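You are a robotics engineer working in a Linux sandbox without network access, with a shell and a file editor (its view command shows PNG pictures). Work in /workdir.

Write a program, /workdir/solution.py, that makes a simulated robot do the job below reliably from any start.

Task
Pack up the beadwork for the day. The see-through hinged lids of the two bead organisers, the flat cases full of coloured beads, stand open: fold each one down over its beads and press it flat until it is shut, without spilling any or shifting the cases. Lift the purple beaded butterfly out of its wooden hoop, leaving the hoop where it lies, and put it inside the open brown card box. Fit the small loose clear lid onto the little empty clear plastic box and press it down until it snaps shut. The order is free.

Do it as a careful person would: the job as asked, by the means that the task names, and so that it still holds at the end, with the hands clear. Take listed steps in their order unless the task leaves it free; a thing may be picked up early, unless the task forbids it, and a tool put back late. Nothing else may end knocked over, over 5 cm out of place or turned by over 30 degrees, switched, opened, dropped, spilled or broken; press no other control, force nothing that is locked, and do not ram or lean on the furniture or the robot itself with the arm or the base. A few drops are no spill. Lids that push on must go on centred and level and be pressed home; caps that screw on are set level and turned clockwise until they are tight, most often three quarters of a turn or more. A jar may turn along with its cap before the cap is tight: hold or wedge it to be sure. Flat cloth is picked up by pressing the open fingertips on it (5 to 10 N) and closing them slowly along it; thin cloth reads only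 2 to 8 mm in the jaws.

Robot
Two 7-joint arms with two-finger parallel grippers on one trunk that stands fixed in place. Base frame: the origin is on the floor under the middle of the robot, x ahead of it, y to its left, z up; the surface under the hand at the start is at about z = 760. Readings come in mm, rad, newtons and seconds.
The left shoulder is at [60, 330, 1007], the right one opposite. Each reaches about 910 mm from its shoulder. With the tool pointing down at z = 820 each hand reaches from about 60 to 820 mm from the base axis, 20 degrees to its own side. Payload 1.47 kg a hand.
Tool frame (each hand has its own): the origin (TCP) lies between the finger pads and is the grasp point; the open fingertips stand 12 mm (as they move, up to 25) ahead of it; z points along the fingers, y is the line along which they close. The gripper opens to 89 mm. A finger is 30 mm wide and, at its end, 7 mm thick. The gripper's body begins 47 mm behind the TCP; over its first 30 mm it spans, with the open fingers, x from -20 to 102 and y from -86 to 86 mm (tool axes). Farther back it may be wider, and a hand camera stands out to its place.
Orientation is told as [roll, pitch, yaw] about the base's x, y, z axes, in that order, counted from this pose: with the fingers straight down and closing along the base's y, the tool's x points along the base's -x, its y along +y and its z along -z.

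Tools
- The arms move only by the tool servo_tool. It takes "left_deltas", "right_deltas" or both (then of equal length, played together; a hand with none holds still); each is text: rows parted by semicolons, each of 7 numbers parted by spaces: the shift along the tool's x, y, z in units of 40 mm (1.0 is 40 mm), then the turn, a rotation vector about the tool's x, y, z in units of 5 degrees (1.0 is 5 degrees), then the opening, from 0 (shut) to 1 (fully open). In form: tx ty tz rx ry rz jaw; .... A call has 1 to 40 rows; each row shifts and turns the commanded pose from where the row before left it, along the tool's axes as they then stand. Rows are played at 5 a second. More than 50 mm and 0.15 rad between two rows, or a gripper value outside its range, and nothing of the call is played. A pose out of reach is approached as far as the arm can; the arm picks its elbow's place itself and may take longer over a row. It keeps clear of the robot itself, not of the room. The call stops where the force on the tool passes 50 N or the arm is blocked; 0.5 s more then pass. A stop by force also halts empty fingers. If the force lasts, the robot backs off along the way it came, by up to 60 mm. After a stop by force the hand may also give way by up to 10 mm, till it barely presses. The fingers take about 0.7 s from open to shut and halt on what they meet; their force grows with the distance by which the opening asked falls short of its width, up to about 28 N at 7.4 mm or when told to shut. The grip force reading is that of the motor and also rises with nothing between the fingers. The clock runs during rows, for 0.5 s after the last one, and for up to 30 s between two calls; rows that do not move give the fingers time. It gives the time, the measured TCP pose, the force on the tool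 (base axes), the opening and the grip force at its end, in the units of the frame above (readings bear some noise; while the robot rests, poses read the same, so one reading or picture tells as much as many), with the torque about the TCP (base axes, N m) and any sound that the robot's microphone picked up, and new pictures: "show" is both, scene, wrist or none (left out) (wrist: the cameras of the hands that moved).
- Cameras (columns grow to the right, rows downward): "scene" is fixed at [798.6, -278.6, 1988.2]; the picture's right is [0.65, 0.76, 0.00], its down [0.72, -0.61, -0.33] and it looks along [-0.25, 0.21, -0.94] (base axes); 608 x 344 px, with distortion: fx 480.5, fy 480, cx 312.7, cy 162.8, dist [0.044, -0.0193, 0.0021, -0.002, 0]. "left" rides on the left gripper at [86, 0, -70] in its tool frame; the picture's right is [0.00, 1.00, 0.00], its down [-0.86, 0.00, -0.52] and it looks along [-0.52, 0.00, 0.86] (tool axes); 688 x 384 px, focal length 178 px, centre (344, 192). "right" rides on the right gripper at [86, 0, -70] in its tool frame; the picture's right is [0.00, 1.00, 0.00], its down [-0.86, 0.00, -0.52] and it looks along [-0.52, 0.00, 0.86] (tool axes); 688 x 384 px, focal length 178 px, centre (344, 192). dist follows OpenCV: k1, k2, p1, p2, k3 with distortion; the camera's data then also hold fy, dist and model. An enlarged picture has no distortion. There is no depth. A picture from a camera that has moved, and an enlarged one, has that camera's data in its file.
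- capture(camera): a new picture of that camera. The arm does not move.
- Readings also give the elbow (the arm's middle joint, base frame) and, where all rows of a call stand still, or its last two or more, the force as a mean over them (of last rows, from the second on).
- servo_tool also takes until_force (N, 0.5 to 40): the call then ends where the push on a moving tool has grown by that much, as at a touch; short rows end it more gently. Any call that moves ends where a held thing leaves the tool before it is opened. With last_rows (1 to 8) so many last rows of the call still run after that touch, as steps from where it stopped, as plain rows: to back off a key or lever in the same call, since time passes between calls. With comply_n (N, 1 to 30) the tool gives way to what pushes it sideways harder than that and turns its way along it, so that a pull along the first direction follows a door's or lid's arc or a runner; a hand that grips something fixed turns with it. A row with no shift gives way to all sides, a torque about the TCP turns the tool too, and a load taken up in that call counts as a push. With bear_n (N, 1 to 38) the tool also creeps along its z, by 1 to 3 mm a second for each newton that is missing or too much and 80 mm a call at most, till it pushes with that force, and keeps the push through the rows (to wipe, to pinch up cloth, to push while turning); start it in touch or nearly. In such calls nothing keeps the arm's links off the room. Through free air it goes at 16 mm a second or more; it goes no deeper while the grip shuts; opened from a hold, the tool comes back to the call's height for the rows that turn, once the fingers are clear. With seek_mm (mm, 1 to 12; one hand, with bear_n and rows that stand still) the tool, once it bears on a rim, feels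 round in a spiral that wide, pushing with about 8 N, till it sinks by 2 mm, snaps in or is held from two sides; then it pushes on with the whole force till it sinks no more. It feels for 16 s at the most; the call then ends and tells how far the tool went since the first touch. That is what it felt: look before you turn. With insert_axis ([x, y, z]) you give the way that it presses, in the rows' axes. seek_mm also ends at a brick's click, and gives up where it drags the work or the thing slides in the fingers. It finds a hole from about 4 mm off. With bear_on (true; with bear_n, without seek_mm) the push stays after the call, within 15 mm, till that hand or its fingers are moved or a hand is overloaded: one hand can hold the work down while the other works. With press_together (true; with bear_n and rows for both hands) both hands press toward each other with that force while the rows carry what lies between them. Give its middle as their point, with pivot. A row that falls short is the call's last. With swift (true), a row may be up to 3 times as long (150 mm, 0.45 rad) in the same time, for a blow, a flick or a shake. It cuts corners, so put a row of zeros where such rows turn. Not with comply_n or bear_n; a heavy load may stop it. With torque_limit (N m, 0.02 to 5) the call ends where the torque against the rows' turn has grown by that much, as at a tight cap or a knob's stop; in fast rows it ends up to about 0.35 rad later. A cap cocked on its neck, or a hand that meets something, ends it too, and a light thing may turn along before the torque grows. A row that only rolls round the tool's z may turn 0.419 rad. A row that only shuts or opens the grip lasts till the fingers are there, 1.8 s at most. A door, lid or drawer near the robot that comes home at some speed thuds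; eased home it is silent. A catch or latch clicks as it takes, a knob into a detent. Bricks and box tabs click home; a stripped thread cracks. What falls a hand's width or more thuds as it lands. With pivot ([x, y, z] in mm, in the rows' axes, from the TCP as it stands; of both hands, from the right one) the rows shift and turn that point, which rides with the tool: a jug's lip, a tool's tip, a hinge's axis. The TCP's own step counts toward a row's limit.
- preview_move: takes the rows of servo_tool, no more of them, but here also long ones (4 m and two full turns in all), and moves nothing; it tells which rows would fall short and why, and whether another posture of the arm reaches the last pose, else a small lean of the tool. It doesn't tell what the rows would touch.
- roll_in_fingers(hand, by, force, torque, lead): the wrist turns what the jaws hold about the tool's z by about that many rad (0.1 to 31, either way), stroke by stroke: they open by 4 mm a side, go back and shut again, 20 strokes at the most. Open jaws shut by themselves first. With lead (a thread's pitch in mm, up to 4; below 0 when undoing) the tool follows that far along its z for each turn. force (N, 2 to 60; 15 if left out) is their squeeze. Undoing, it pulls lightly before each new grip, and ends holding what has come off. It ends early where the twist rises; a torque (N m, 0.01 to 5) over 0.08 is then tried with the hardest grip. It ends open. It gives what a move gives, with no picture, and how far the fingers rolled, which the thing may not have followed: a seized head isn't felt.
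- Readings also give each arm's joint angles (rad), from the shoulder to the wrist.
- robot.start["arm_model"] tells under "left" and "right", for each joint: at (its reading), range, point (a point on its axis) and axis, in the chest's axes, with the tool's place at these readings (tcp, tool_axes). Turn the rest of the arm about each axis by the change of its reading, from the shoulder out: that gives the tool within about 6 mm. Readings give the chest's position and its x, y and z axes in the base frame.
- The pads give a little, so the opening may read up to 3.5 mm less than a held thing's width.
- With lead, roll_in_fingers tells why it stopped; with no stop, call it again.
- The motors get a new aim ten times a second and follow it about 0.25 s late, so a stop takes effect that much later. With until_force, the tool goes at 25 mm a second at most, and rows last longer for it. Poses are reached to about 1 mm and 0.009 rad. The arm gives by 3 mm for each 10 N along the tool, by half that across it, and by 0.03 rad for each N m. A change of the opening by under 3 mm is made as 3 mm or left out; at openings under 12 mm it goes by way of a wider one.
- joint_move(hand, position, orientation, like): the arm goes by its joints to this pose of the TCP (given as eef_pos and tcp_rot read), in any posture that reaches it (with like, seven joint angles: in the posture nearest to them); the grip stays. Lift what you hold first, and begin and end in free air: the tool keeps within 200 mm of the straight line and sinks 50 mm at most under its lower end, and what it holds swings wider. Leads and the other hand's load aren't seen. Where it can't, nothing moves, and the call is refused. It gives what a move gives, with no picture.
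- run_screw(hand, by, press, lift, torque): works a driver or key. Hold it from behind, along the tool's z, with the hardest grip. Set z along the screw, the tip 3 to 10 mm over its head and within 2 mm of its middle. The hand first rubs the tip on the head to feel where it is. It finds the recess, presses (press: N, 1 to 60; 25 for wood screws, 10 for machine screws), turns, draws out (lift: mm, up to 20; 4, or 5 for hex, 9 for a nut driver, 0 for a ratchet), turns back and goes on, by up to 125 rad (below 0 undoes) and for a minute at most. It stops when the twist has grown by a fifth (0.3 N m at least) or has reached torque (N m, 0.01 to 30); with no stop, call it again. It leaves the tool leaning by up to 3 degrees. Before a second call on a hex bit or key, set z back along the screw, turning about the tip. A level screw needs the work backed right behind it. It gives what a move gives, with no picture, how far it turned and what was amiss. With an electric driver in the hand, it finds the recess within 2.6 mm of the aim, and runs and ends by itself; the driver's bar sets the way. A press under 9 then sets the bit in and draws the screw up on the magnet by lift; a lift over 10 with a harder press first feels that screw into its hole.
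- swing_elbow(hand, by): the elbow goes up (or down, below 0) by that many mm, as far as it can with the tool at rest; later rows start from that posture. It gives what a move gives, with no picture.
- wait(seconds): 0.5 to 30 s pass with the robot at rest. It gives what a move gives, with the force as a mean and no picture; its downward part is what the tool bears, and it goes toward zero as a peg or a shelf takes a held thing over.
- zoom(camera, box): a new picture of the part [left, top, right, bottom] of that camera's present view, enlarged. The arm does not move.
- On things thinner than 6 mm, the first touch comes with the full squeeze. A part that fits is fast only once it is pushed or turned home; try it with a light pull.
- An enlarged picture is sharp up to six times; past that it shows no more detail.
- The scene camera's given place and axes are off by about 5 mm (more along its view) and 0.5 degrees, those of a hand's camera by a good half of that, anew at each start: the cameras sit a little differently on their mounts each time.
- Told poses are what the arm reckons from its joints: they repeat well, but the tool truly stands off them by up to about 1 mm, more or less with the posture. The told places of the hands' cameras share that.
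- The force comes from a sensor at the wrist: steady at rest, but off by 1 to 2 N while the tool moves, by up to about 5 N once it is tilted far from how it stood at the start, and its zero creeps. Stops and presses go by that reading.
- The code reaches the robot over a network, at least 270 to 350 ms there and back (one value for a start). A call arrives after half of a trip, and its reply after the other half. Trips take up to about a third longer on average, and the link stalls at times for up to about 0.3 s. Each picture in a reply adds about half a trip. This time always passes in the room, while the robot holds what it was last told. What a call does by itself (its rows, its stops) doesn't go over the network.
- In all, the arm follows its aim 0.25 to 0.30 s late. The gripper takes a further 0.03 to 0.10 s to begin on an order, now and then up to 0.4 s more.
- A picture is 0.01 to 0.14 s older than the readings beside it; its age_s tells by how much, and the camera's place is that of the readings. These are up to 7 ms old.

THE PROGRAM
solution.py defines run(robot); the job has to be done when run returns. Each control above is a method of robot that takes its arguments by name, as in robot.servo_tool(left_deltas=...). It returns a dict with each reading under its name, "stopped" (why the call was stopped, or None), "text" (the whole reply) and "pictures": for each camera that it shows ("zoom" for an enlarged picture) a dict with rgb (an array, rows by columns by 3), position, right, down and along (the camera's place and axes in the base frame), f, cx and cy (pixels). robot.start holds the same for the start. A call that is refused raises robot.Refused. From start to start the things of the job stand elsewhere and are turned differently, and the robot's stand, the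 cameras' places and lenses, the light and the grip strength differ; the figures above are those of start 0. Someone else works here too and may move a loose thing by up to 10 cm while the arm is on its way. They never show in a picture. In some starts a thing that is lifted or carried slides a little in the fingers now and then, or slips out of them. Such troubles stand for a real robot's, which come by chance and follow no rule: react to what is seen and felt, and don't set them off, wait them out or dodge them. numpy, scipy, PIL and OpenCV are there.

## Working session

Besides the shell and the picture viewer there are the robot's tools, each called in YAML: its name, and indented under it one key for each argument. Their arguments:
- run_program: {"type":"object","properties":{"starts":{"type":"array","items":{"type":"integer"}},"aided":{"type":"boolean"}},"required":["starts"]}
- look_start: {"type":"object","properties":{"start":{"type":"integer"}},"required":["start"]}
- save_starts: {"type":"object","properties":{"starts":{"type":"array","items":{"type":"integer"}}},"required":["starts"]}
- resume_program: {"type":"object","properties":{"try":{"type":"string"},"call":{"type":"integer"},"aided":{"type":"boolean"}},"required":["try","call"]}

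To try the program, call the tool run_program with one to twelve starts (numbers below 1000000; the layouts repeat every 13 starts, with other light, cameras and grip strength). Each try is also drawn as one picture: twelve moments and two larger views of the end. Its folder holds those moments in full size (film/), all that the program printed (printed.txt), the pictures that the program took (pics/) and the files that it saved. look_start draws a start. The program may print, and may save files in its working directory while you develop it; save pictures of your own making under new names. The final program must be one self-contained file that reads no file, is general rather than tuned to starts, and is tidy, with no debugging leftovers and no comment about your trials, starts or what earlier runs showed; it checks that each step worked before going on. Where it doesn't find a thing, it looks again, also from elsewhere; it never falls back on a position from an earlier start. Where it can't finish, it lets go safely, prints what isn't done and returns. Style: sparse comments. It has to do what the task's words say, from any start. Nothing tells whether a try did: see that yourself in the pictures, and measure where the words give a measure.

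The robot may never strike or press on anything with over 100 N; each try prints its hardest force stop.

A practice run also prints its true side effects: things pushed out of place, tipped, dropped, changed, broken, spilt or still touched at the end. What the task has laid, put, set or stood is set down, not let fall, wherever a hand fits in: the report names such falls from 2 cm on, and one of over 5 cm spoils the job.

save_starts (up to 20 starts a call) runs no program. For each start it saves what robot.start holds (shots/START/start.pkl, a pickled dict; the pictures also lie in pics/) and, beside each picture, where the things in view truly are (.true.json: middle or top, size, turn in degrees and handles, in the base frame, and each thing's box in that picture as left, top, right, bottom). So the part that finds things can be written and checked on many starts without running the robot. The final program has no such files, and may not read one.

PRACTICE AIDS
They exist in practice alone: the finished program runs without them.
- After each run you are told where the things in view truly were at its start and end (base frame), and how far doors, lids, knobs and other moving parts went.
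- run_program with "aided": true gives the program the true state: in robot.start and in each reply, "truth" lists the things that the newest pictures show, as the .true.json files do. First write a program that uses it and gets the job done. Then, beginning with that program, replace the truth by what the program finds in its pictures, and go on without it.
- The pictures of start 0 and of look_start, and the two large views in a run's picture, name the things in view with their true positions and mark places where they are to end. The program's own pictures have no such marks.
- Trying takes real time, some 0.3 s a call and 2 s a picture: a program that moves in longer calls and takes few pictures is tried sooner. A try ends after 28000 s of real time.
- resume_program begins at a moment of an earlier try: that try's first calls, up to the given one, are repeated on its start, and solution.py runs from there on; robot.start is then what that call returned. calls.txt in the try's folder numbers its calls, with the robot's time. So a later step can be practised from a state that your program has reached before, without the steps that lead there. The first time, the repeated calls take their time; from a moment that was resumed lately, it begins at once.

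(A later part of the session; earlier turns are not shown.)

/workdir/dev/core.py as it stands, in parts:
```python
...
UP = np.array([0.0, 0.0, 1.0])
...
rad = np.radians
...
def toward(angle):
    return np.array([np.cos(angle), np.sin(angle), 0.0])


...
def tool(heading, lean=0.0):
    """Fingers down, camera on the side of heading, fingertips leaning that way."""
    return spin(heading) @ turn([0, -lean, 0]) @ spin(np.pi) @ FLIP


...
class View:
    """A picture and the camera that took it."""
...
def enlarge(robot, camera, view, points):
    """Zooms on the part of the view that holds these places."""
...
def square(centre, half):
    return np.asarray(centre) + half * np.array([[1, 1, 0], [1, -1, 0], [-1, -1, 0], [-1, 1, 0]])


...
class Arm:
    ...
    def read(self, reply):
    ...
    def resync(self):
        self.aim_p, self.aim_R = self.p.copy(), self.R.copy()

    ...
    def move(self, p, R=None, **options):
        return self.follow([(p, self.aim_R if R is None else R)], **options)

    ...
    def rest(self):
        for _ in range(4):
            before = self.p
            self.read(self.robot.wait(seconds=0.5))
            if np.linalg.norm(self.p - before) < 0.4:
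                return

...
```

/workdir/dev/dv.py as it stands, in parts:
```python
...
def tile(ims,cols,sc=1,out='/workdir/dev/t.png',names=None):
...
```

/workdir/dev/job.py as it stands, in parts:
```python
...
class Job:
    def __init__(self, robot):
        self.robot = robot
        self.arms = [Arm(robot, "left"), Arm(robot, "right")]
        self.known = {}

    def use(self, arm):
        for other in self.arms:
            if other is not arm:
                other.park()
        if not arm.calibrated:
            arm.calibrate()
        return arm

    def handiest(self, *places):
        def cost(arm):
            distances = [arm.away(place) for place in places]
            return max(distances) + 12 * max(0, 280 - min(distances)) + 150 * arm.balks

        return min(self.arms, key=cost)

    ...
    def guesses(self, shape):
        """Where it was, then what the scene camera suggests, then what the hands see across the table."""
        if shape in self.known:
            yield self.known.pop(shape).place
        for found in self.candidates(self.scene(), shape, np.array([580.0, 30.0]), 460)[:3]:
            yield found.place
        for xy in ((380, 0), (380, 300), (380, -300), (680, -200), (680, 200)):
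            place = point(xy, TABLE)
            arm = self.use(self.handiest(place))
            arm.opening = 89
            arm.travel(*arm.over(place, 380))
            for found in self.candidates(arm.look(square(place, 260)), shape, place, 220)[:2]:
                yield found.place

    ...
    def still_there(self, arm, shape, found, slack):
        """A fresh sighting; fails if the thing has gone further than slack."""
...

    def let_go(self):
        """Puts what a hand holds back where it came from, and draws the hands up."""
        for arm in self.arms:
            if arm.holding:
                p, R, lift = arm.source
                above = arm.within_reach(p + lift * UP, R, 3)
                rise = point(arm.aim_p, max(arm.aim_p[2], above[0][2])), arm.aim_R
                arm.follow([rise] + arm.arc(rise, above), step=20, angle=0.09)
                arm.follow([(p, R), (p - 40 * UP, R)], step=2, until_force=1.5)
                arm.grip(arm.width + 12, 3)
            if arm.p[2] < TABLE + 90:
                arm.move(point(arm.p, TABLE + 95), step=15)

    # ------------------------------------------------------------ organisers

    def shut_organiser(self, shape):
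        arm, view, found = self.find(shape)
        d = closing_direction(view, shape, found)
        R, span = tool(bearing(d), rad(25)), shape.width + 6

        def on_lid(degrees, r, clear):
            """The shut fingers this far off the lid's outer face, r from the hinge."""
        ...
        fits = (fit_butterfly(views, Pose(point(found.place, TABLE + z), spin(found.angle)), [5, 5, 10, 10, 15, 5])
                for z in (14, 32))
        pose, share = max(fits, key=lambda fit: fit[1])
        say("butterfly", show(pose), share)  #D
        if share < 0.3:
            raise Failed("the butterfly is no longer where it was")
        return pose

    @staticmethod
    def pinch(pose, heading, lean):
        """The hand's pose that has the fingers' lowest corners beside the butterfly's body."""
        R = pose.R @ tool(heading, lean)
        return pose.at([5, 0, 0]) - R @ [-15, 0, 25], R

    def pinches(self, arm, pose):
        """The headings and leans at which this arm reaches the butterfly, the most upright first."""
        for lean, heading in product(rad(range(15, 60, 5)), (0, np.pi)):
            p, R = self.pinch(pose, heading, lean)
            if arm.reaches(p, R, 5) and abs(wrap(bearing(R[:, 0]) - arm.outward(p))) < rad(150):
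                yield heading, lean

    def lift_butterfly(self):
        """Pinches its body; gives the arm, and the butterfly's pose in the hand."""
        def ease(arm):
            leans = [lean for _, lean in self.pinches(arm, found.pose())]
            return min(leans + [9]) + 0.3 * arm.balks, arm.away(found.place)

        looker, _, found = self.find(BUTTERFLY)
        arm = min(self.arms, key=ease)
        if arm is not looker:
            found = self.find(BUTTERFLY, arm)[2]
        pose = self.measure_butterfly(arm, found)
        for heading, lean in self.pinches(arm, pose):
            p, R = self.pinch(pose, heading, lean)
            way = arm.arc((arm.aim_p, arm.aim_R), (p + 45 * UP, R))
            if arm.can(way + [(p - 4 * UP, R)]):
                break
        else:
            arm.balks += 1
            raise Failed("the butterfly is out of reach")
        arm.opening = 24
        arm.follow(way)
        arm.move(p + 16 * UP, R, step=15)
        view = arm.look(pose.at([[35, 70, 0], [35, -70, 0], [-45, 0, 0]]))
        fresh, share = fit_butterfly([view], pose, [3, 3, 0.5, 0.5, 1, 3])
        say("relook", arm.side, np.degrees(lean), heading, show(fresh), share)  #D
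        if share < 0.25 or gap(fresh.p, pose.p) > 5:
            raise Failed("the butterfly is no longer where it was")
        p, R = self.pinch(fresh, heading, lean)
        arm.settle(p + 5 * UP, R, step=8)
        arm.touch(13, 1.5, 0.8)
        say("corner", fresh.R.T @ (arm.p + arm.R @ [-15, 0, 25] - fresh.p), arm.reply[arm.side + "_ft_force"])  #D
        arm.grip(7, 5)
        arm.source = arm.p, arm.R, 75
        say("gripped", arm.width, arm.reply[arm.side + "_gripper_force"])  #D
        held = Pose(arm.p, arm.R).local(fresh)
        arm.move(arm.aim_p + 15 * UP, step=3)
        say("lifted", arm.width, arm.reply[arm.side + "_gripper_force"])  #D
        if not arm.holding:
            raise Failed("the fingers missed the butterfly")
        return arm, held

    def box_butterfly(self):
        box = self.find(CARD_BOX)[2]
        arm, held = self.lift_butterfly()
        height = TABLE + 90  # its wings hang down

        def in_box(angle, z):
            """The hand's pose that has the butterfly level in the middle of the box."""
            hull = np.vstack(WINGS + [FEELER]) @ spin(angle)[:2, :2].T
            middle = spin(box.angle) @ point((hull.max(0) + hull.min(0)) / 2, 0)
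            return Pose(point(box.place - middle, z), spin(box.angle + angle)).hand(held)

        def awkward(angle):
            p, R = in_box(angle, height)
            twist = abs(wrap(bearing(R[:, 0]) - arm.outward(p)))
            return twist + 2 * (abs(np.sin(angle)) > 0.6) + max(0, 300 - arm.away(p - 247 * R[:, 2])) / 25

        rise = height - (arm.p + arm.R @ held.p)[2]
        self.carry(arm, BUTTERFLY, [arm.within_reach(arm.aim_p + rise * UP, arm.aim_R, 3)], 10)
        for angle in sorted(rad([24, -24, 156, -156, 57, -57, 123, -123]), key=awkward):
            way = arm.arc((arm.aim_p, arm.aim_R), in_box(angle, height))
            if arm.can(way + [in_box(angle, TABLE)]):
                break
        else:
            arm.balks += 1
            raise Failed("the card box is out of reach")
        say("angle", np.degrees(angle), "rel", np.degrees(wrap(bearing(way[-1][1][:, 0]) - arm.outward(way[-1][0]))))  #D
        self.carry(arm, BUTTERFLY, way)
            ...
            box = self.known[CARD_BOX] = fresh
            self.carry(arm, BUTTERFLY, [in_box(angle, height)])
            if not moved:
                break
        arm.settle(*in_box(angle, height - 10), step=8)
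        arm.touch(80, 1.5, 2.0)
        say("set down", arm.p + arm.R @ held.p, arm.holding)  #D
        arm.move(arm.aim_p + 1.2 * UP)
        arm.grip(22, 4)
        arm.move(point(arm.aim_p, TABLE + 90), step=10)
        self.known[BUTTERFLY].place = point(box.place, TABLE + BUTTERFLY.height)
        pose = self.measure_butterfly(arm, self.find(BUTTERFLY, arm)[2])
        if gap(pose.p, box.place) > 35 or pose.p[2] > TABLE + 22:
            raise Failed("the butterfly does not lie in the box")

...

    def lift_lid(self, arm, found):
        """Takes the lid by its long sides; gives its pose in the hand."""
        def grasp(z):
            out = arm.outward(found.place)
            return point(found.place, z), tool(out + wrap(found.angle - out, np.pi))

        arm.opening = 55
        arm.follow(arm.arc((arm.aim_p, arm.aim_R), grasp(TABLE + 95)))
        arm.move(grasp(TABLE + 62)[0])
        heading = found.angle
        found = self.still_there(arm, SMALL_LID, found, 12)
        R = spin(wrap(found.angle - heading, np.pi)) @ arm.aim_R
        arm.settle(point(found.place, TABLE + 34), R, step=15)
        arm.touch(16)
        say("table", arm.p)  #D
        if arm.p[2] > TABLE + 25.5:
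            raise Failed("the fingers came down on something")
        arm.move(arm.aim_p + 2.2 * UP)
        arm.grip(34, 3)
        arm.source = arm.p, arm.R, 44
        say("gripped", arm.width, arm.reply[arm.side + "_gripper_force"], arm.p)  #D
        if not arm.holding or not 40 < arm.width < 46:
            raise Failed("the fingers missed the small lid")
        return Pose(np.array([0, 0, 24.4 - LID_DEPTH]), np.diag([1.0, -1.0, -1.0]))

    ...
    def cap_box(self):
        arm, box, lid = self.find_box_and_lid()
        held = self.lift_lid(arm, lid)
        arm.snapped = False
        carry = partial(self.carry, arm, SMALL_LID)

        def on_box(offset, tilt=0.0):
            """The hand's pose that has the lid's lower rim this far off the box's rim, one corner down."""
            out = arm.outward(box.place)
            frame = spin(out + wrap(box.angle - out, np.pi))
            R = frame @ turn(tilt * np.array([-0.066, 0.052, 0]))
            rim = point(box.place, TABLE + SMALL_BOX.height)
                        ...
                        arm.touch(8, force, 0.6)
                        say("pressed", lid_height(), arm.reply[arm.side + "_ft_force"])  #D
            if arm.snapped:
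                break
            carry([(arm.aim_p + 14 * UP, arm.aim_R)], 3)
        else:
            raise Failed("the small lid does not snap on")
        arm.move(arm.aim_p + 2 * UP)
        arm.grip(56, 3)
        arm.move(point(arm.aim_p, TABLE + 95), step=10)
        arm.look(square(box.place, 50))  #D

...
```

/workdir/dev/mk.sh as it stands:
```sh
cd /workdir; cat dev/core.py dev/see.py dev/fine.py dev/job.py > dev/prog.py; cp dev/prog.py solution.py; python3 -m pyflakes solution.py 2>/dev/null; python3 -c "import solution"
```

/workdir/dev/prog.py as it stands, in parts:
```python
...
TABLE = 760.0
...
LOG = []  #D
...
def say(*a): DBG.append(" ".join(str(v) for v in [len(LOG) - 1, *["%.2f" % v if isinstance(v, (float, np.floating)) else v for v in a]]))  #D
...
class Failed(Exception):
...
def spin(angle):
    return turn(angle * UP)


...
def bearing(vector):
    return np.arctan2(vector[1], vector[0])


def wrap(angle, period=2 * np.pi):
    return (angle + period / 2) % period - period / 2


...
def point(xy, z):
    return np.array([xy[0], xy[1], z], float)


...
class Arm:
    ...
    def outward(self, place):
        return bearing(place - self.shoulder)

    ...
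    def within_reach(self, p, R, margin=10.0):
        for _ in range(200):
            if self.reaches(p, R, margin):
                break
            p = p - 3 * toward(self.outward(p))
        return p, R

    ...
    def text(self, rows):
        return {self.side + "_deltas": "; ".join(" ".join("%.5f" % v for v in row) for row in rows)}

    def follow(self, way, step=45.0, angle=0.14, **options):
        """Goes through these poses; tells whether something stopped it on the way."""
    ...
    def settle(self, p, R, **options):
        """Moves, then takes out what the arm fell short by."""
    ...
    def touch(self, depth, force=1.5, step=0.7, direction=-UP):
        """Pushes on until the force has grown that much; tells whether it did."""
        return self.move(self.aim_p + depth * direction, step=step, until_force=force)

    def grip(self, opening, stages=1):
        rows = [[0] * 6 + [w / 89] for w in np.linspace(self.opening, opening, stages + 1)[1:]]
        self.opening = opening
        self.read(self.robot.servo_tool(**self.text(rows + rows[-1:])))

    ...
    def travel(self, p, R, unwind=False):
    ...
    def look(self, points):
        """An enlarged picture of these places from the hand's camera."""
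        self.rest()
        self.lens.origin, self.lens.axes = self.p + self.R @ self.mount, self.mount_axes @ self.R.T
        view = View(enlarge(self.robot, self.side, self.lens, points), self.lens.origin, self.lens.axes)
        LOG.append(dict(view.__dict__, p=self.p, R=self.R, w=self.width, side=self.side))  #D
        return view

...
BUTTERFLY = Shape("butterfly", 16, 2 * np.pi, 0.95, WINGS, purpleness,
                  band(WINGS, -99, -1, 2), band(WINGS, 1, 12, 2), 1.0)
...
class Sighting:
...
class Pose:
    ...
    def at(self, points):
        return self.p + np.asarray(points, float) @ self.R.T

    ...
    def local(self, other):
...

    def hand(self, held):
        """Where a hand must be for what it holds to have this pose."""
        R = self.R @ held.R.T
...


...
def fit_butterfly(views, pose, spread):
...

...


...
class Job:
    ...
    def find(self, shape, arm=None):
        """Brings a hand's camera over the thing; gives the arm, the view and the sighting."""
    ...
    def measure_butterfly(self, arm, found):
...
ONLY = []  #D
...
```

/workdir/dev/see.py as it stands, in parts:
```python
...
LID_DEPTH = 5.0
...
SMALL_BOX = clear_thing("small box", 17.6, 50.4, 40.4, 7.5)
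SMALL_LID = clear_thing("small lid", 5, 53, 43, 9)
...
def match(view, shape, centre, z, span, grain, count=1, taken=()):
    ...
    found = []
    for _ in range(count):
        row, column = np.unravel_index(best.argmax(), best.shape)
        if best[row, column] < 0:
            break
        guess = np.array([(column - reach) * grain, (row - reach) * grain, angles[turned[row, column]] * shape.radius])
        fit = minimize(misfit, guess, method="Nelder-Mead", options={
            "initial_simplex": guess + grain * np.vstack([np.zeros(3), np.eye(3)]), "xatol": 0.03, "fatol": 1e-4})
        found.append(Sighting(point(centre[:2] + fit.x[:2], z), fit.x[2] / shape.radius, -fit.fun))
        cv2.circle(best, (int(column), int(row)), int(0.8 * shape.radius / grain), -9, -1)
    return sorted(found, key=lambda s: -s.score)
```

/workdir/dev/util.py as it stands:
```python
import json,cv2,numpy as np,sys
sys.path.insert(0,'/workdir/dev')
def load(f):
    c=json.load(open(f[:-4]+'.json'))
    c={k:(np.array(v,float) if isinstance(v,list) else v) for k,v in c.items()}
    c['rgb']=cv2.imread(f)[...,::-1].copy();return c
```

View /workdir/dev/t.png

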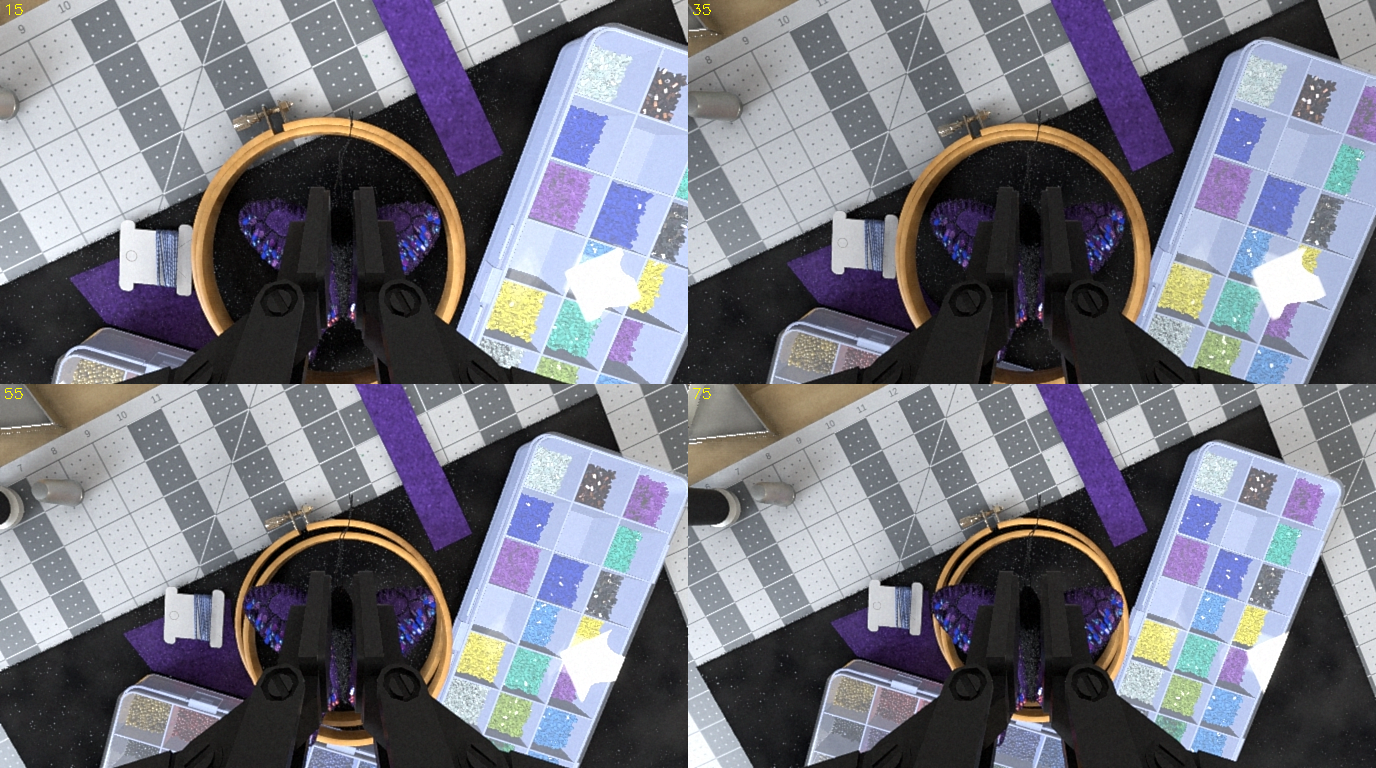

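```bash
cd /workdir && for r in 106 108 113; do echo == $r; grep -E "left the tool|butterfly \[|relook|lifted|set down" runs/028_start$r/dbg.txt | sed 's/stopped in row/r/;s/(.*one//' | cut -c1-90; done
cat dev/core.py dev/see.py dev/fine.py > solution.py; cat >> solution.py <<'E'
def run(robot):
    from types import SimpleNamespace
    a=Arm.__new__(Arm);a.robot,a.side,a.sign,a.opening,a.snapped=robot,'left',1,89.0,False
    a.shoulder=np.array([60,330,1007.]);a.read(robot.wait(seconds=0.5));a.resync()
    def Z(P,half):
        r=robot.capture(camera='left');v=View(r['pictures']['left']);enlarge(robot,'left',v,square(P,half))
        print(a.p,[(t['name'][-12:],t.get('centre'),t.get('yaw'),t.get('tilt')) for t in r.get('truth',[]) if 'butter' in t['name'] or 'ring' in t['name']])
    a.move(a.p+40*UP)
    a.move(np.array([672,42,838.]),tool(rad(-20),rad(22)));a.rest();Z(np.array([715,42,770.]),35)
    a.move(np.array([700,30,825.]),tool(rad(-20),rad(0)));a.rest();Z(np.array([712,40,770.]),35)
E
```

```text
== 106
-1 candidates butterfly [778.6  66.3] 1.37 [729.4 -29.8] 0.77
18 sight butterfly [786.3  68.5 776. ] 341.02 1.63
20 butterfly [784.8  69.3 777.8  -0.9  -8.4 -18.7] 0.58
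21 relook left 15.00 0 [785.3  69.2 778.3  -0.4  -7.9 -18.9] 0.50
21 lifted 10.30 9.30
21 STOP left r 21  [471.5 240.6 878.6] []
23 sight butterfly [497.9 239.8 776. ] 309.87 1.64
25 butterfly [496.9 240.  781.2  -6.2  15.4 -51. ] 0.73
26 relook left 15.00 0 [497.  238.8 781.5  -6.8  16.1 -52. ] 0.54
26 lifted 10.30 8.30
27 set down [373.1 284.1 764.4] True
28 sight butterfly [375.2 283.2 776. ] 305.68 1.74
30 butterfly [373.1 283.3 763.6   2.   -0.5 -54.7] 0.68
== 108
-1 candidates butterfly [771.2  19.4] 1.37 [721.5 -76.2] 0.74
25 STOP right r 1  [ 284.2 -146.7  831.6] []
80 STOP left r 12  [ 326.5 -173.4  829.2] []
82 sight butterfly [782.9  18.3 776. ] 340.97 1.61
84 butterfly [783.3  18.6 778.6  -0.9  -8.  -18.8] 0.55
85 relook left 15.00 0 [784.2  18.3 779.4  -0.4  -7.4 -19.1] 0.49
85 lifted 10.00 8.30
85 STOP left r 6  [790.2  16.4 879.6] []
87 sight butterfly [782.4  17.3 776. ] 342.29 1.62
89 butterfly [783.   18.1 775.1  -5.8  -2.5 -17. ] 0.53
90 relook left 20.00 0 [783.3  17.4 774.9  -5.4  -1.7 -17.5] 0.46
90 lifted 9.20 6.40
90 STOP left r 31  [262.6 150.  880.1] []
92 sight butterfly [275. 130. 776.] 74.38 1.69
94 butterfly [274.3 130.7 763.7   0.9  -0.4  74.3] 0.67
95 relook left 15.00 0 [275.  131.8 764.3   1.2  -0.3  73.6] 0.57
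95 lifted 10.00 7.10
96 set down [276.9 128.4 765.7] True
97 sight butterfly [281.  126.9 776. ] 263.86 1.70
99 butterfly [281.  128.4 763.8   0.9  -0.  -96.4] 0.67
== 113
-1 candidates butterfly [795.1   9.6] 1.39 [786.5 -87.2] 0.77
10 STOP right r 5  [ 385.6 -131.8  827.9] []
19 sight butterfly [783.1  17.6 776. ] 340.74 1.61
21 butterfly [783.5  17.7 778.1  -0.8  -8.  -18.7] 0.58
22 relook left 15.00 0 [784.4  17.8 778.8  -0.2  -7.5 -19.1] 0.53
22 lifted 9.60 8.20
23 set down [300.7 300.5 766. ] True
24 sight butterfly [306.5 293.6 776. ] 202.45 1.71
26 butterfly [ 304.2  294.3  764.3    1.2   -1.2 -157.3] 0.70
```

resume_program:
  try: "028_start5"
  call: 161
  aided: true

```text
start 5: the program ran to its end; ended at 328 s after 11 calls; force stops 0; side effects: none; picture: runs/030_start5/film.png
truly, at the start (base frame, mm): cut bead organiser lid middle [659.0, -113.0, 831.0], turned to 91.0 degrees (shut 0.0, open 180.0); seed bead organiser lid middle [626.0, 189.0, 846.0], turned to 91.0 degrees (shut 0.0, open 180.0); beaded felt butterfly middle [778.0, 15.0, 777.0], turned -90.0 degrees; brown gift box top [288.0, -65.0, 761.0], turned 66.0 degrees; small findings box middle [378.0, 173.0, 769.0], turned 138.0 degrees; spray bottle trigger middle [348.0, -747.0, 935.0], turned to -0.0 degrees (shut 0.0, open 20.0); spray bottle middle [385.0, -747.0, 870.0], turned 0.0 degrees; brown gift box lid middle [370.0, -630.0, 767.0], turned -90.0 degrees; iron heat dial middle [665.0, -670.0, 844.0], turned to 0.0 degrees (shut 0.0, open 270.0); rubber stamp middle [255.0, -740.0, 799.0], turned -10.0 degrees; iron middle [650.0, -670.0, 841.0], turned 0.0 degrees; ink pad lid middle [323.0, -832.0, 762.0], turned to 180.0 degrees (shut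 0.0, open 180.0); order card middle [245.0, -625.0, 760.0], turned -93.0 degrees; silicone iron rest middle [650.0, -670.0, 762.0], turned -90.0 degrees; hand vacuum middle [614.0, -832.0, 836.0], turned 0.0 degrees; ink pad middle [249.0, -832.0, 766.0], turned -90.0 degrees
truly, at the end (base frame, mm): cut bead organiser lid middle [697.0, -73.0, 786.0], turned to -0.0 degrees (shut 0.0, open 180.0); seed bead organiser lid middle [679.0, 140.0, 786.0], turned to -0.0 degrees (shut 0.0, open 180.0); beaded felt butterfly middle [770.0, 18.0, 780.0], turned -96.0 degrees; brown gift box top [288.0, -65.0, 761.0], turned 66.0 degrees; small findings box middle [380.0, 174.0, 769.0], turned 138.0 degrees; grid mat middle [708.0, 50.0, 761.0], turned -90.0 degrees; black felt sheet middle [674.0, 52.0, 764.0], turned -90.0 degrees; embroidery hoop inner ring middle [772.0, 32.0, 773.0], turned -94.0 degrees; embroidery hoop outer ring middle [779.0, 31.0, 771.0], turned -94.0 degrees; cut bead organiser middle [698.0, -72.0, 775.0], turned 137.0 degrees; seed bead organiser middle [679.0, 140.0, 775.0], turned 47.0 degrees; purple felt offcut middle [766.0, 125.0, 765.0], turned -90.0 degrees; blue floss bobbin middle [805.0, 118.0, 767.0], turned -30.0 degrees; purple felt strip middle [862.0, -57.0, 764.0], its own corners [[777.0, -45.0, 765.0], [777.0, -71.0, 765.0], [947.0, -68.0, 764.0], [947.0, -42.0, 764.0]], 100% lying open; thimble middle [914.0, 155.0, 773.0], turned -90.0 degrees; spray bottle trigger middle [348.0, -747.0, 935.0], turned to -0.0 degrees (shut 0.0, open 20.0)
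truly, parts that move: cut bead organiser lid turns from 0 (shut) to 180 (open) degrees: 91 at the start, -0 to 91 on the way, -0 at the end; seed bead organiser lid turns from 0 (shut) to 180 (open) degrees: 91 at the start, -0 to 91 on the way, -0 at the end; spray bottle trigger turns from 0 (shut) to 20 (open) degrees: -0 at the start, -0 to -0 on the way, -0 at the end; iron heat dial turns from 0 (shut) to 270 (open) degrees: 0 at the start, 0 to 0 on the way, 0 at the end; ink pad lid turns from 0 (shut) to 180 (open) degrees: 180 at the start, 180 to 180 on the way, 180 at the end; bead spinner power button slides from 0 (shut) to 2 (open) mm: -0 at the start, -0 to -0 on the way, -0 at the end; light box power button slides from 0 (shut) to 2 (open) mm: -0 at the start, -0 to -0 on the way, -0 at the end; embroidery hoop thumbscrew turns from 0 (shut) to 1440 (open) degrees: 0 at the start, 0 to 0 on the way, 0 at the end
[671.6  41.3 838.6] [('lt butterfly', [770.0, 18.0, 780.0], -96.0, 4), ('p inner ring', [772.0, 32.0, 773.0], -94.0, 3), ('p outer ring', [779.0, 31.0, 771.0], -94.0, 2)]
[700.8  29.6 825.4] [('lt butterfly', [770.0, 18.0, 780.0], -96.0, 4), ('p inner ring', [772.0, 32.0, 773.0], -94.0, 3), ('p outer ring', [779.0, 31.0, 771.0], -94.0, 2)]
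```

```bash
cd /workdir/dev && python3 -c "
from dv import *
ims=[cv2.imread(f)[...,::-1] for f in sorted(glob.glob('/workdir/runs/030_start5/pics/*zoom.png'))]
ims=[255*(i/255.)**.6 for i in ims]
tile(ims,2,1.0)"
```

```text
(no output)
```

View /workdir/dev/t.png

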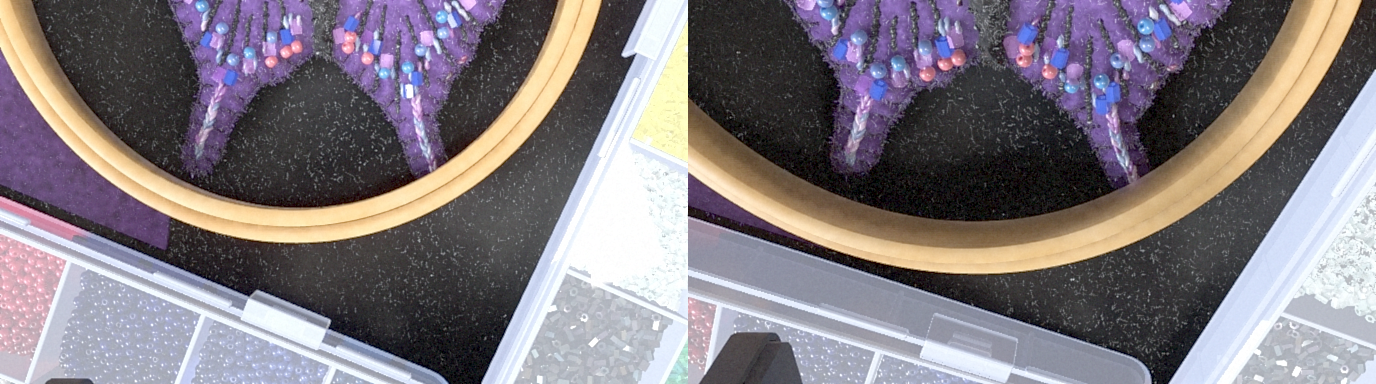

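```bash
cd /workdir && tail -2 runs/028_start104/calls.txt; sh dev/mk.sh; cat > dev/x2.py <<'E'

def run(robot):
    import pickle
    s=pickle.load(open('/workdir/shots/0/start.pkl','rb'))
    pics={c:robot.capture(camera=c)['pictures'][c] for c in('left','right')}
    r=robot.wait(seconds=0.5)
    robot.start={**s,**r,'pictures':pics}
    job=Job(robot);arm=job.arms[1];job.arms[0].parked=True
    job.known[BUTTERFLY]=Sighting(point([317,256],776),0,1)
    found=job.find(BUTTERFLY,arm)[2]
    pose=job.measure_butterfly(arm,found);home=Pose(pose.p,spin(bearing(pose.R[:,0])));pose=home
    out=open('res.txt','w')
    for lean,u,opening in VARIANTS:
        res=[]
        for dz in OFFS:
            def pinch(pose):
                R=pose.R@tool(0,rad(lean));return pose.at([u,0,0])-R@[-15,0,25],R
            p,R=pinch(pose);arm.opening=24
            arm.move(p+45*UP,R);arm.move(p+16*UP,R,step=15)
            view=arm.look(pose.at([[35,70,0],[35,-70,0],[-45,0,0]]));LOG.clear()
            pose,share=fit_butterfly([view],pose,[3,3,0.3,0.3,0.3,3])
            if share<0.3:
                found=job.find(BUTTERFLY,arm)[2];pose=job.measure_butterfly(arm,found);pose=Pose(pose.p,spin(bearing(pose.R[:,0])))
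                p,R=pinch(pose);arm.opening=24;arm.move(p+45*UP,R);arm.move(p+16*UP,R,step=15)
            p,R=pinch(pose)
            arm.settle(p+5*UP,R,step=8);arm.touch(13,1.5,0.8);z0=(arm.p+arm.R@[-15,0,25])[2]
            if dz: arm.move(arm.aim_p+dz*UP);arm.rest()
            z=(arm.p+arm.R@[-15,0,25])[2]
            arm.grip(opening,5);w0=arm.width;held=Pose(arm.p,arm.R).local(pose);base=arm.aim_p
            arm.move(base+15*UP,step=3)
            f=lambda:arm.reply['right_gripper_force']
            ok=f()>1.2
            if ok:
                arm.follow([(base+h*UP,R) for h in(55,45,60,45,60,50)],step=15);ok=f()>1.2
            res.append('%.1f%+.1f:%s w%.1f/%.1f f%.0f'%(z0-760,z-z0,'OK' if ok else '--',w0,arm.width,f()))
            if ok:
                pose=home;p,R=home.hand(held)
                arm.move(p+50*UP,R);arm.move(p+25*UP,R,step=5);arm.touch(30,1.5,2);arm.move(arm.aim_p+1.2*UP)
            arm.grip(24,4);arm.move(arm.aim_p+30*UP,step=10)
            if not ok: break
        print(lean,u,opening,' | '.join(res),file=out,flush=True)
VARIANTS=[(15,5,7),(15,9,7),(0,-5,7),(7,2,7),(35,5,7),(35,9,7),(15,5,8.5),(0,-5,8.5),(0,-5,3),(15,0,7),(35,13,7)]
OFFS=[0,1,2,3,4,5]
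E
cat dev/prog.py dev/x2.py > solution.py
```

```text
167 336.3 s joint_move
168 337.8 s servo_tool
```

resume_program:
  try: "028_start104"
  call: 168

```text
start 104: the program ran to its end; ended at 1032 s after 441 calls; force stops 0; side effects: none; picture: runs/031_start104/film.png
truly, at the start (base frame, mm): cut bead organiser lid middle [709.0, -113.0, 831.0], turned to 91.0 degrees (shut 0.0, open 180.0); seed bead organiser lid middle [676.0, 189.0, 846.0], turned to 91.0 degrees (shut 0.0, open 180.0); beaded felt butterfly middle [828.0, 15.0, 777.0], turned -90.0 degrees; brown gift box top [312.0, 259.0, 761.0], turned 69.0 degrees; small findings box middle [306.0, 87.0, 769.0], turned 149.0 degrees; spray bottle trigger middle [398.0, -747.0, 935.0], turned to -0.0 degrees (shut 0.0, open 20.0); spray bottle middle [435.0, -747.0, 870.0], turned 0.0 degrees; brown gift box lid middle [420.0, -630.0, 767.0], turned -90.0 degrees; brown gift box middle [312.0, 259.0, 777.0], turned 69.0 degrees; rubber stamp middle [305.0, -740.0, 799.0], turned -10.0 degrees; iron heat dial middle [715.0, -670.0, 844.0], turned to 0.0 degrees (shut 0.0, open 270.0); order card middle [295.0, -625.0, 760.0], turned -93.0 degrees; ink pad lid middle [373.0, -832.0, 762.0], turned to 180.0 degrees (shut 0.0, open 180.0); iron middle [700.0, -670.0, 841.0], turned 0.0 degrees; ink pad middle [299.0, -832.0, 766.0], turned -90.0 degrees; hand vacuum middle [664.0, -832.0, 836.0], turned 0.0 degrees
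truly, at the end (base frame, mm): cut bead organiser lid middle [747.0, -73.0, 786.0], turned to -0.0 degrees (shut 0.0, open 180.0); seed bead organiser lid middle [729.0, 140.0, 786.0], turned to -0.0 degrees (shut 0.0, open 180.0); beaded felt butterfly middle [307.0, 252.0, 764.0], turned 24.0 degrees; brown gift box top [291.0, 253.0, 761.0], turned 70.0 degrees; small findings box middle [308.0, 88.0, 769.0], turned 150.0 degrees; brown gift box middle [291.0, 253.0, 777.0], turned 70.0 degrees; small findings box lid middle [308.0, 88.0, 777.0], turned -30.0 degrees; coral floss skein middle [545.0, 511.0, 767.0], turned -92.0 degrees; teal floss skein middle [569.0, 510.0, 767.0], turned -89.0 degrees; yellow floss skein middle [593.0, 508.0, 767.0], turned -90.0 degrees; floss tray middle [595.0, 510.0, 771.0], turned -90.0 degrees; lilac floss skein middle [356.0, 774.0, 768.0], turned -101.0 degrees; seed bead organiser middle [729.0, 139.0, 775.0], turned 47.0 degrees
truly, parts that move: cut bead organiser lid turns from 0 (shut) to 180 (open) degrees: 91 at the start, -0 to 91 on the way, -0 at the end; seed bead organiser lid turns from 0 (shut) to 180 (open) degrees: 91 at the start, -0 to 91 on the way, -0 at the end; spray bottle trigger turns from 0 (shut) to 20 (open) degrees: -0 at the start, -0 to -0 on the way, -0 at the end; iron heat dial turns from 0 (shut) to 270 (open) degrees: 0 at the start, 0 to 0 on the way, 0 at the end; ink pad lid turns from 0 (shut) to 180 (open) degrees: 180 at the start, 180 to 180 on the way, 180 at the end
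```

```bash
cd /workdir && cat runs/031_*/res.txt
```

```text
15 5 7 5.6+0.0:OK w10.8/9.4 f7 | 5.5+1.1:OK w11.2/6.5 f20 | 5.5+2.1:-- w7.2/7.2 f0
15 9 7 5.8+0.0:OK w11.2/9.7 f8 | 5.5+1.1:OK w10.4/9.4 f6 | 5.4+2.2:-- w6.5/6.5 f0
0 -5 7 5.7+0.0:-- w6.1/6.1 f0
7 2 7 5.6+0.0:OK w10.8/9.4 f6 | 5.4+1.0:OK w11.2/8.6 f6 | 5.2+2.4:-- w6.1/6.1 f0
35 5 7 5.8+0.0:OK w10.8/9.4 f7 | 5.7+0.8:OK w10.8/8.6 f6 | 5.7+1.9:-- w7.9/7.9 f0
35 9 7 5.9+0.0:OK w9.7/9.4 f6 | 5.7+0.9:OK w11.2/9.4 f7 | 5.6+2.1:-- w6.5/6.5 f0
15 5 8.5 5.5+0.0:OK w12.2/10.8 f6 | 5.6+0.9:-- w12.2/9.4 f0
0 -5 8.5 5.4+0.0:-- w7.6/7.9 f0
0 -5 3 5.7+0.0:-- w0.0/4.0 f0
15 0 7 5.6+0.0:OK w11.2/9.4 f4 | 21.9+0.9:-- w7.2/7.2 f0
35 13 7 17.6+0.0:-- w7.6/7.6 f0
```

```bash
cd /workdir && cat > dev/x3.py <<'E'

def run(robot):
    a=Arm.__new__(Arm);a.robot,a.side,a.sign,a.opening,a.snapped=robot,'left',1,7.0,False
    a.shoulder=np.array([60,330,1007.]);a.read(robot.start);a.resync()
    def Z():
        r=robot.capture(camera='left')
        print(a.p,a.width,[(t['name'][-10:-4],[int(v) for v in t.get('centre')],t.get('yaw'),t.get('tilt')) for t in r.get('truth',[]) if 'butter' in t['name'] or 'ring' in t['name']])
    f=toward(rad(-25.5));p=a.aim_p.copy()
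    for du,dz in PATH:
        a.move(p+du*f+dz*UP,step=2);Z()
PATH=[(0,1.5),(5,2.5),(10,4),(11,12),(11,25),(11,45),(11,70)]
E
cat dev/core.py dev/see.py dev/fine.py dev/x3.py > solution.py
```

```text
(no output)
```

resume_program:
  try: "028_start5"
  call: 167
  aided: true

```text
start 5: the program ran to its end; ended at 344 s after 14 calls; force stops 0; side effects: butterfly is still touched; picture: runs/032_start5/film.png
truly, at the start (base frame, mm): cut bead organiser lid middle [659.0, -113.0, 831.0], turned to 91.0 degrees (shut 0.0, open 180.0); seed bead organiser lid middle [626.0, 189.0, 846.0], turned to 91.0 degrees (shut 0.0, open 180.0); beaded felt butterfly middle [778.0, 15.0, 777.0], turned -90.0 degrees; brown gift box top [288.0, -65.0, 761.0], turned 66.0 degrees; small findings box middle [378.0, 173.0, 769.0], turned 138.0 degrees; spray bottle trigger middle [348.0, -747.0, 935.0], turned to -0.0 degrees (shut 0.0, open 20.0); spray bottle middle [385.0, -747.0, 870.0], turned 0.0 degrees; brown gift box lid middle [370.0, -630.0, 767.0], turned -90.0 degrees; iron heat dial middle [665.0, -670.0, 844.0], turned to 0.0 degrees (shut 0.0, open 270.0); rubber stamp middle [255.0, -740.0, 799.0], turned -10.0 degrees; iron middle [650.0, -670.0, 841.0], turned 0.0 degrees; ink pad lid middle [323.0, -832.0, 762.0], turned to 180.0 degrees (shut 0.0, open 180.0); order card middle [245.0, -625.0, 760.0], turned -93.0 degrees; silicone iron rest middle [650.0, -670.0, 762.0], turned -90.0 degrees; hand vacuum middle [614.0, -832.0, 836.0], turned 0.0 degrees; ink pad middle [249.0, -832.0, 766.0], turned -90.0 degrees
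truly, at the end (base frame, mm): cut bead organiser lid middle [697.0, -73.0, 786.0], turned to -0.0 degrees (shut 0.0, open 180.0); seed bead organiser lid middle [679.0, 140.0, 786.0], turned to -0.0 degrees (shut 0.0, open 180.0); beaded felt butterfly middle [780.0, 14.0, 849.0], turned -95.0 degrees; brown gift box top [288.0, -65.0, 761.0], turned 66.0 degrees; small findings box middle [380.0, 174.0, 769.0], turned 138.0 degrees; embroidery hoop outer ring middle [778.0, 32.0, 769.0], turned -94.0 degrees; embroidery hoop inner ring middle [772.0, 32.0, 769.0], turned -94.0 degrees; embroidery hoop thumbscrew middle [849.0, 37.0, 769.0], turned to 0.0 degrees (shut 0.0, open 1440.0); grid mat middle [708.0, 50.0, 761.0], turned -90.0 degrees; purple felt strip middle [862.0, -57.0, 764.0], its own corners [[777.0, -45.0, 765.0], [777.0, -71.0, 765.0], [947.0, -68.0, 764.0], [947.0, -42.0, 764.0]], 100% lying open; blue floss bobbin middle [805.0, 118.0, 767.0], turned -30.0 degrees; purple felt offcut middle [766.0, 125.0, 765.0], turned -90.0 degrees; cut bead organiser middle [698.0, -72.0, 775.0], turned 137.0 degrees; black felt sheet middle [674.0, 52.0, 764.0], turned -90.0 degrees; seed bead organiser middle [679.0, 140.0, 775.0], turned 47.0 degrees; thimble middle [914.0, 155.0, 773.0], turned -90.0 degrees
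truly, parts that move: cut bead organiser lid turns from 0 (shut) to 180 (open) degrees: 91 at the start, -0 to 91 on the way, -0 at the end; seed bead organiser lid turns from 0 (shut) to 180 (open) degrees: 91 at the start, -0 to 91 on the way, -0 at the end; spray bottle trigger turns from 0 (shut) to 20 (open) degrees: -0 at the start, -0 to -0 on the way, -0 at the end; iron heat dial turns from 0 (shut) to 270 (open) degrees: 0 at the start, 0 to 0 on the way, 0 at the end; ink pad lid turns from 0 (shut) to 180 (open) degrees: 180 at the start, 180 to 180 on the way, 180 at the end; embroidery hoop thumbscrew turns from 0 (shut) to 1440 (open) degrees: 0 at the start, 0 to 0 on the way, 0 at the end
[782.4  16.3 812.2] 10.1 [(' butte', [770, 19, 780], -95.0, 3), ('inner ', [772, 32, 772], -94.0, 3), ('outer ', [778, 32, 769], -94.0, 0)]
[786.2  14.5 813.5] 9.7 [(' butte', [774, 17, 782], -95.0, 3), ('outer ', [778, 32, 769], -94.0, 0), ('inner ', [772, 32, 769], -94.0, 0)]
[791.1  12.4 815. ] 9.7 [(' butte', [779, 15, 783], -95.0, 4), ('outer ', [778, 32, 769], -94.0, 0), ('inner ', [772, 32, 769], -94.0, 0)]
[792.   11.8 823. ] 9.7 [(' butte', [780, 14, 791], -95.0, 4), ('outer ', [778, 32, 769], -94.0, 0), ('inner ', [772, 32, 769], -94.0, 0)]
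[791.8  12.2 836. ] 9.7 [(' butte', [780, 14, 804], -95.0, 4), ('outer ', [778, 32, 769], -94.0, 0), ('inner ', [772, 32, 769], -94.0, 0)]
[792.1  12.1 856.2] 9.1 [(' butte', [780, 14, 824], -95.0, 4), ('outer ', [778, 32, 769], -94.0, 0), ('inner ', [772, 32, 769], -94.0, 0)]
[792.5  11.4 881.2] 9.1 [(' butte', [780, 14, 849], -95.0, 4), ('outer ', [778, 32, 769], -94.0, 0), ('inner ', [772, 32, 769], -94.0, 0)]
```

```bash
cd /workdir && python3 - <<'E'
s=open('dev/see.py').read()
old=s[s.index("        found.append(Sighting(point(centre[:2] + fit.x[:2], z)"):s.index("        cv2.circle(best")]
s=s.replace(old,'''        place = point(centre[:2] + fit.x[:2], z)
        if all(cv2.pointPolygonTest(o.astype(np.float32), place[:2].tolist(), False) < 0 for o in taken):
            found.append(Sighting(place, fit.x[2] / shape.radius, -fit.fun))
''')
open('dev/see.py','w').write(s)

s=open('dev/job.py').read()
s=s.replace("        self.known = {}\n","        self.known = {}\n        self.lid_home, self.told_apart = None, False\n")
s=s.replace("yield self.known.pop(shape).place","yield self.known[shape].place")
a=s.index("    def let_go(self):");b=s.index("    # ------------------------------------------------------------ organisers")
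s=s[:a]+'''    def let_go(self):
        """Puts what a hand holds back where it came from, and draws the hands up."""
        for arm in self.arms:
            if arm.holding and arm.source:
                p, R, lift = arm.source
                above = arm.within_reach(p + lift * UP, R, 3)
                rise = point(arm.aim_p, max(arm.aim_p[2], above[0][2])), arm.aim_R
                arm.follow([rise] + arm.arc(rise, above), step=20, angle=0.09)
                if arm.holding:
                    arm.follow([(p, R), (p - 40 * UP, R)], step=2, until_force=1.5)
            if arm.holding:
                arm.grip(arm.width + 14, 3)
            arm.source = None
            if arm.p[2] < TABLE + 90:
                arm.move(point(arm.p, TABLE + 95), step=15)

'''+s[b:]
s=s.replace('''        arm.move(arm.aim_p + 15 * UP, step=3)
''','''        # Drawn forward as it rises, in case a tail is tucked under the hoop.
        arm.follow([(arm.aim_p + 7 * toward(bearing(fresh.R[:, 0])) + z * UP, R) for z in (3.5, 15)], step=2.5)
''')
a=s.index("    def lift_lid(self, arm, found):");b=s.index("        arm.snapped = False")
s=s[:a]+'''    @staticmethod
    def astride(arm, found, z):
        """The hand's pose that has the fingers on the long sides of the small box or lid."""
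        out = arm.outward(found.place)
        return point(found.place, z), tool(out + wrap(found.angle - out, np.pi))

    def grip_lid(self, arm):
        """Shuts the fingers; the lid is known by its width."""
        arm.grip(34, 3)
        say("gripped", arm.width, arm.reply[arm.side + "_gripper_force"], arm.p)  #D
        if not arm.holding or arm.width < 42:
            return False
        if self.lid_home is None:
            self.lid_home = point(arm.p, TABLE + 25)
        arm.source = self.lid_home, tool(arm.outward(self.lid_home)), 55
        return True

    def lift_lid(self, arm, found):
        """Takes the lid by its long sides; gives its pose in the hand."""
        arm.opening = 55
        arm.follow(arm.arc((arm.aim_p, arm.aim_R), self.astride(arm, found, TABLE + 95)))
        arm.move(point(found.place, TABLE + 62))
        heading = found.angle
        found = self.still_there(arm, SMALL_LID, found, 12)
        R = spin(wrap(found.angle - heading, np.pi)) @ arm.aim_R
        arm.settle(point(found.place, TABLE + 34), R, step=15)
        arm.touch(16)
        say("table", arm.p)  #D
        if arm.p[2] > TABLE + 28:
            raise Failed("the fingers came down on something")
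        arm.move(arm.aim_p + 2.2 * UP)
        if not self.grip_lid(arm):
            if arm.holding and arm.width > 39:
                self.swap()
                self.told_apart = True
            raise Failed("the fingers missed the small lid")
        self.told_apart = True
        return Pose(np.array([0, 0, 24.4 - LID_DEPTH]), np.diag([1.0, -1.0, -1.0]))

    def clear_box(self):
        """Takes off a lid that may have fallen on the box or against it."""
        box, lid = self.known[SMALL_BOX], self.known[SMALL_LID]
        arm = self.use(self.handiest(box.place, self.lid_home))
        p, R = self.astride(arm, box, TABLE + 70)
        p += np.clip((lid.place - box.place) @ R[:, 0], -20, 20) * R[:, 0]
        arm.opening = 75
        arm.travel(p, R)
        if not arm.touch(38, 1.5, 1.5) and self.grip_lid(arm):
            lid.place = point(self.lid_home, TABLE + SMALL_LID.height)
        say("clear", arm.p, arm.width)  #D
        self.let_go()

    def swap(self):
        self.known[SMALL_BOX], self.known[SMALL_LID] = self.known[SMALL_LID], self.known[SMALL_BOX]

    def find_box_and_lid(self):
        """They look alike, but less of the table shows through the box."""
        for _ in range(3):
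            box = self.find(SMALL_BOX)[2]
            arm = self.handiest(box.place, self.known.get(SMALL_LID, box).place)
            lid = self.find(SMALL_LID, arm)[2]
            if lid.opacity > box.opacity and not self.told_apart:
                self.swap()
            elif arm is self.handiest(box.place, lid.place):
                break
        return arm, box, lid

    def cap_box(self):
        if self.lid_home is not None and gap(self.known[SMALL_LID].place, self.known[SMALL_BOX].place) < 70:
            self.clear_box()
        arm, box, lid = self.find_box_and_lid()
        held = self.lift_lid(arm, lid)
'''+s[b:]
s=s.replace('''        arm.grip(56, 3)
''','''        arm.grip(56, 3)
        arm.source = None
''')
s=s.replace('''        arm.grip(22, 4)
''','''        arm.grip(22, 4)
        arm.source = None
''')
open('dev/job.py','w').write(s)
E
grep -n "arm.source" dev/job.py; grep -h "hook\|lid in hand" runs/028*/dbg.txt | cut -c1-60 | paste - - | cut -c1-120
```

```text
129:            if arm.holding and arm.source:
130:                p, R, lift = arm.source
138:            arm.source = None
250:        arm.source = arm.p, arm.R, 75
302:        arm.source = None
325:        arm.source = self.lid_home, tool(arm.outward(self.lid_home)), 55
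438:        arm.source = None
12 lid in hand [ -1.1   0.   19.4 180.    0.    0.1] 1.00	12 hook -0.66 seated -3.11 [307.3  89.  798.9] [-0.1, 0.0, 1
12 lid in hand [  -1.3   -0.1   19.4 -180.    -0.    -0.1] 1	12 hook -0.27 seated -2.81 [332.7 -69.7 799.2] [-0.4, 0.0, 
15 lid in hand [  -0.1    0.    19.4 -180.     0.    -0. ] 1	15 hook -0.24 seated -2.31 [ 334.  -182.6  799.7] [-0.2, 0.
12 lid in hand [  -0.5   -0.    19.4 -180.     0.    -0. ] 1	12 hook -0.21 seated -2.71 [344.9  25.  799.3] [0.0, -0.1, 
12 lid in hand [ -0.8   0.   19.4 180.    0.    0. ] 1.00	12 hook -0.90 seated -2.91 [ 345.2 -228.4  799.1] [0.3, 0.3,
16 lid in hand [  0.3   0.   19.4 180.    0.    0. ] 1.00	16 hook 0.14 seated -2.31 [234.7 -60.4 799.7] [0.0, -0.2, 0.
12 lid in hand [ -1.3   0.1  19.4 180.   -0.   -0. ] 0.27	12 hook -0.55 seated -2.70 [379.9 173.8 799.3] [0.2, 0.1, 0.
```

```bash
cd /workdir && sh dev/mk.sh && cat > dev/inj.py <<'E'

_carry = Job.carry
_count = [0, None]
def carry(self, arm, shape, way, step=20.0):
    if _count[1] is not arm.source: _count[:] = [0, arm.source]
    k = _count[0]; _count[0] += 1
    D = DROPS.get(shape.name, [])
    if D and D[0][0] == k:
        f = D.pop(0)[1]
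        rows = arm.rows(way, step if k == 1 else 4, 0.09)[0]
        n = max(1, round(f * len(rows)))
        rows = rows[:n] + [(r[:6] + [(arm.width + 14) / 89]) for r in (rows[n:n + 1] or [[0] * 7])]
        arm.read(self.robot.servo_tool(**arm.text(rows))); arm.resync()
        o = arm.opening; arm.opening = arm.width; arm.grip(o, 1)
        say("DROP", k, f, arm.p, arm.width)
        arm.look(square(point(arm.p + 15 * toward(bearing(arm.R[:, 0])), TABLE + 10), 60 if shape is SMALL_LID else 120)); say("DROPVIEW")
        way = [(arm.aim_p, arm.aim_R)]
    _carry(self, arm, shape, way, step)
Job.carry = carry
TRIES = 20
E
cat dev/prog.py dev/inj.py > solution.py; cat >> solution.py <<'E'
ONLY[:]=['small lid']
DROPS={'small lid':[(2,0.3),(2,0.45),(2,0.6),(2,0.8),(2,1.0),(1,1.0),(1,0.85),(2,0.15)]}
E
```

```text
(no output)
```

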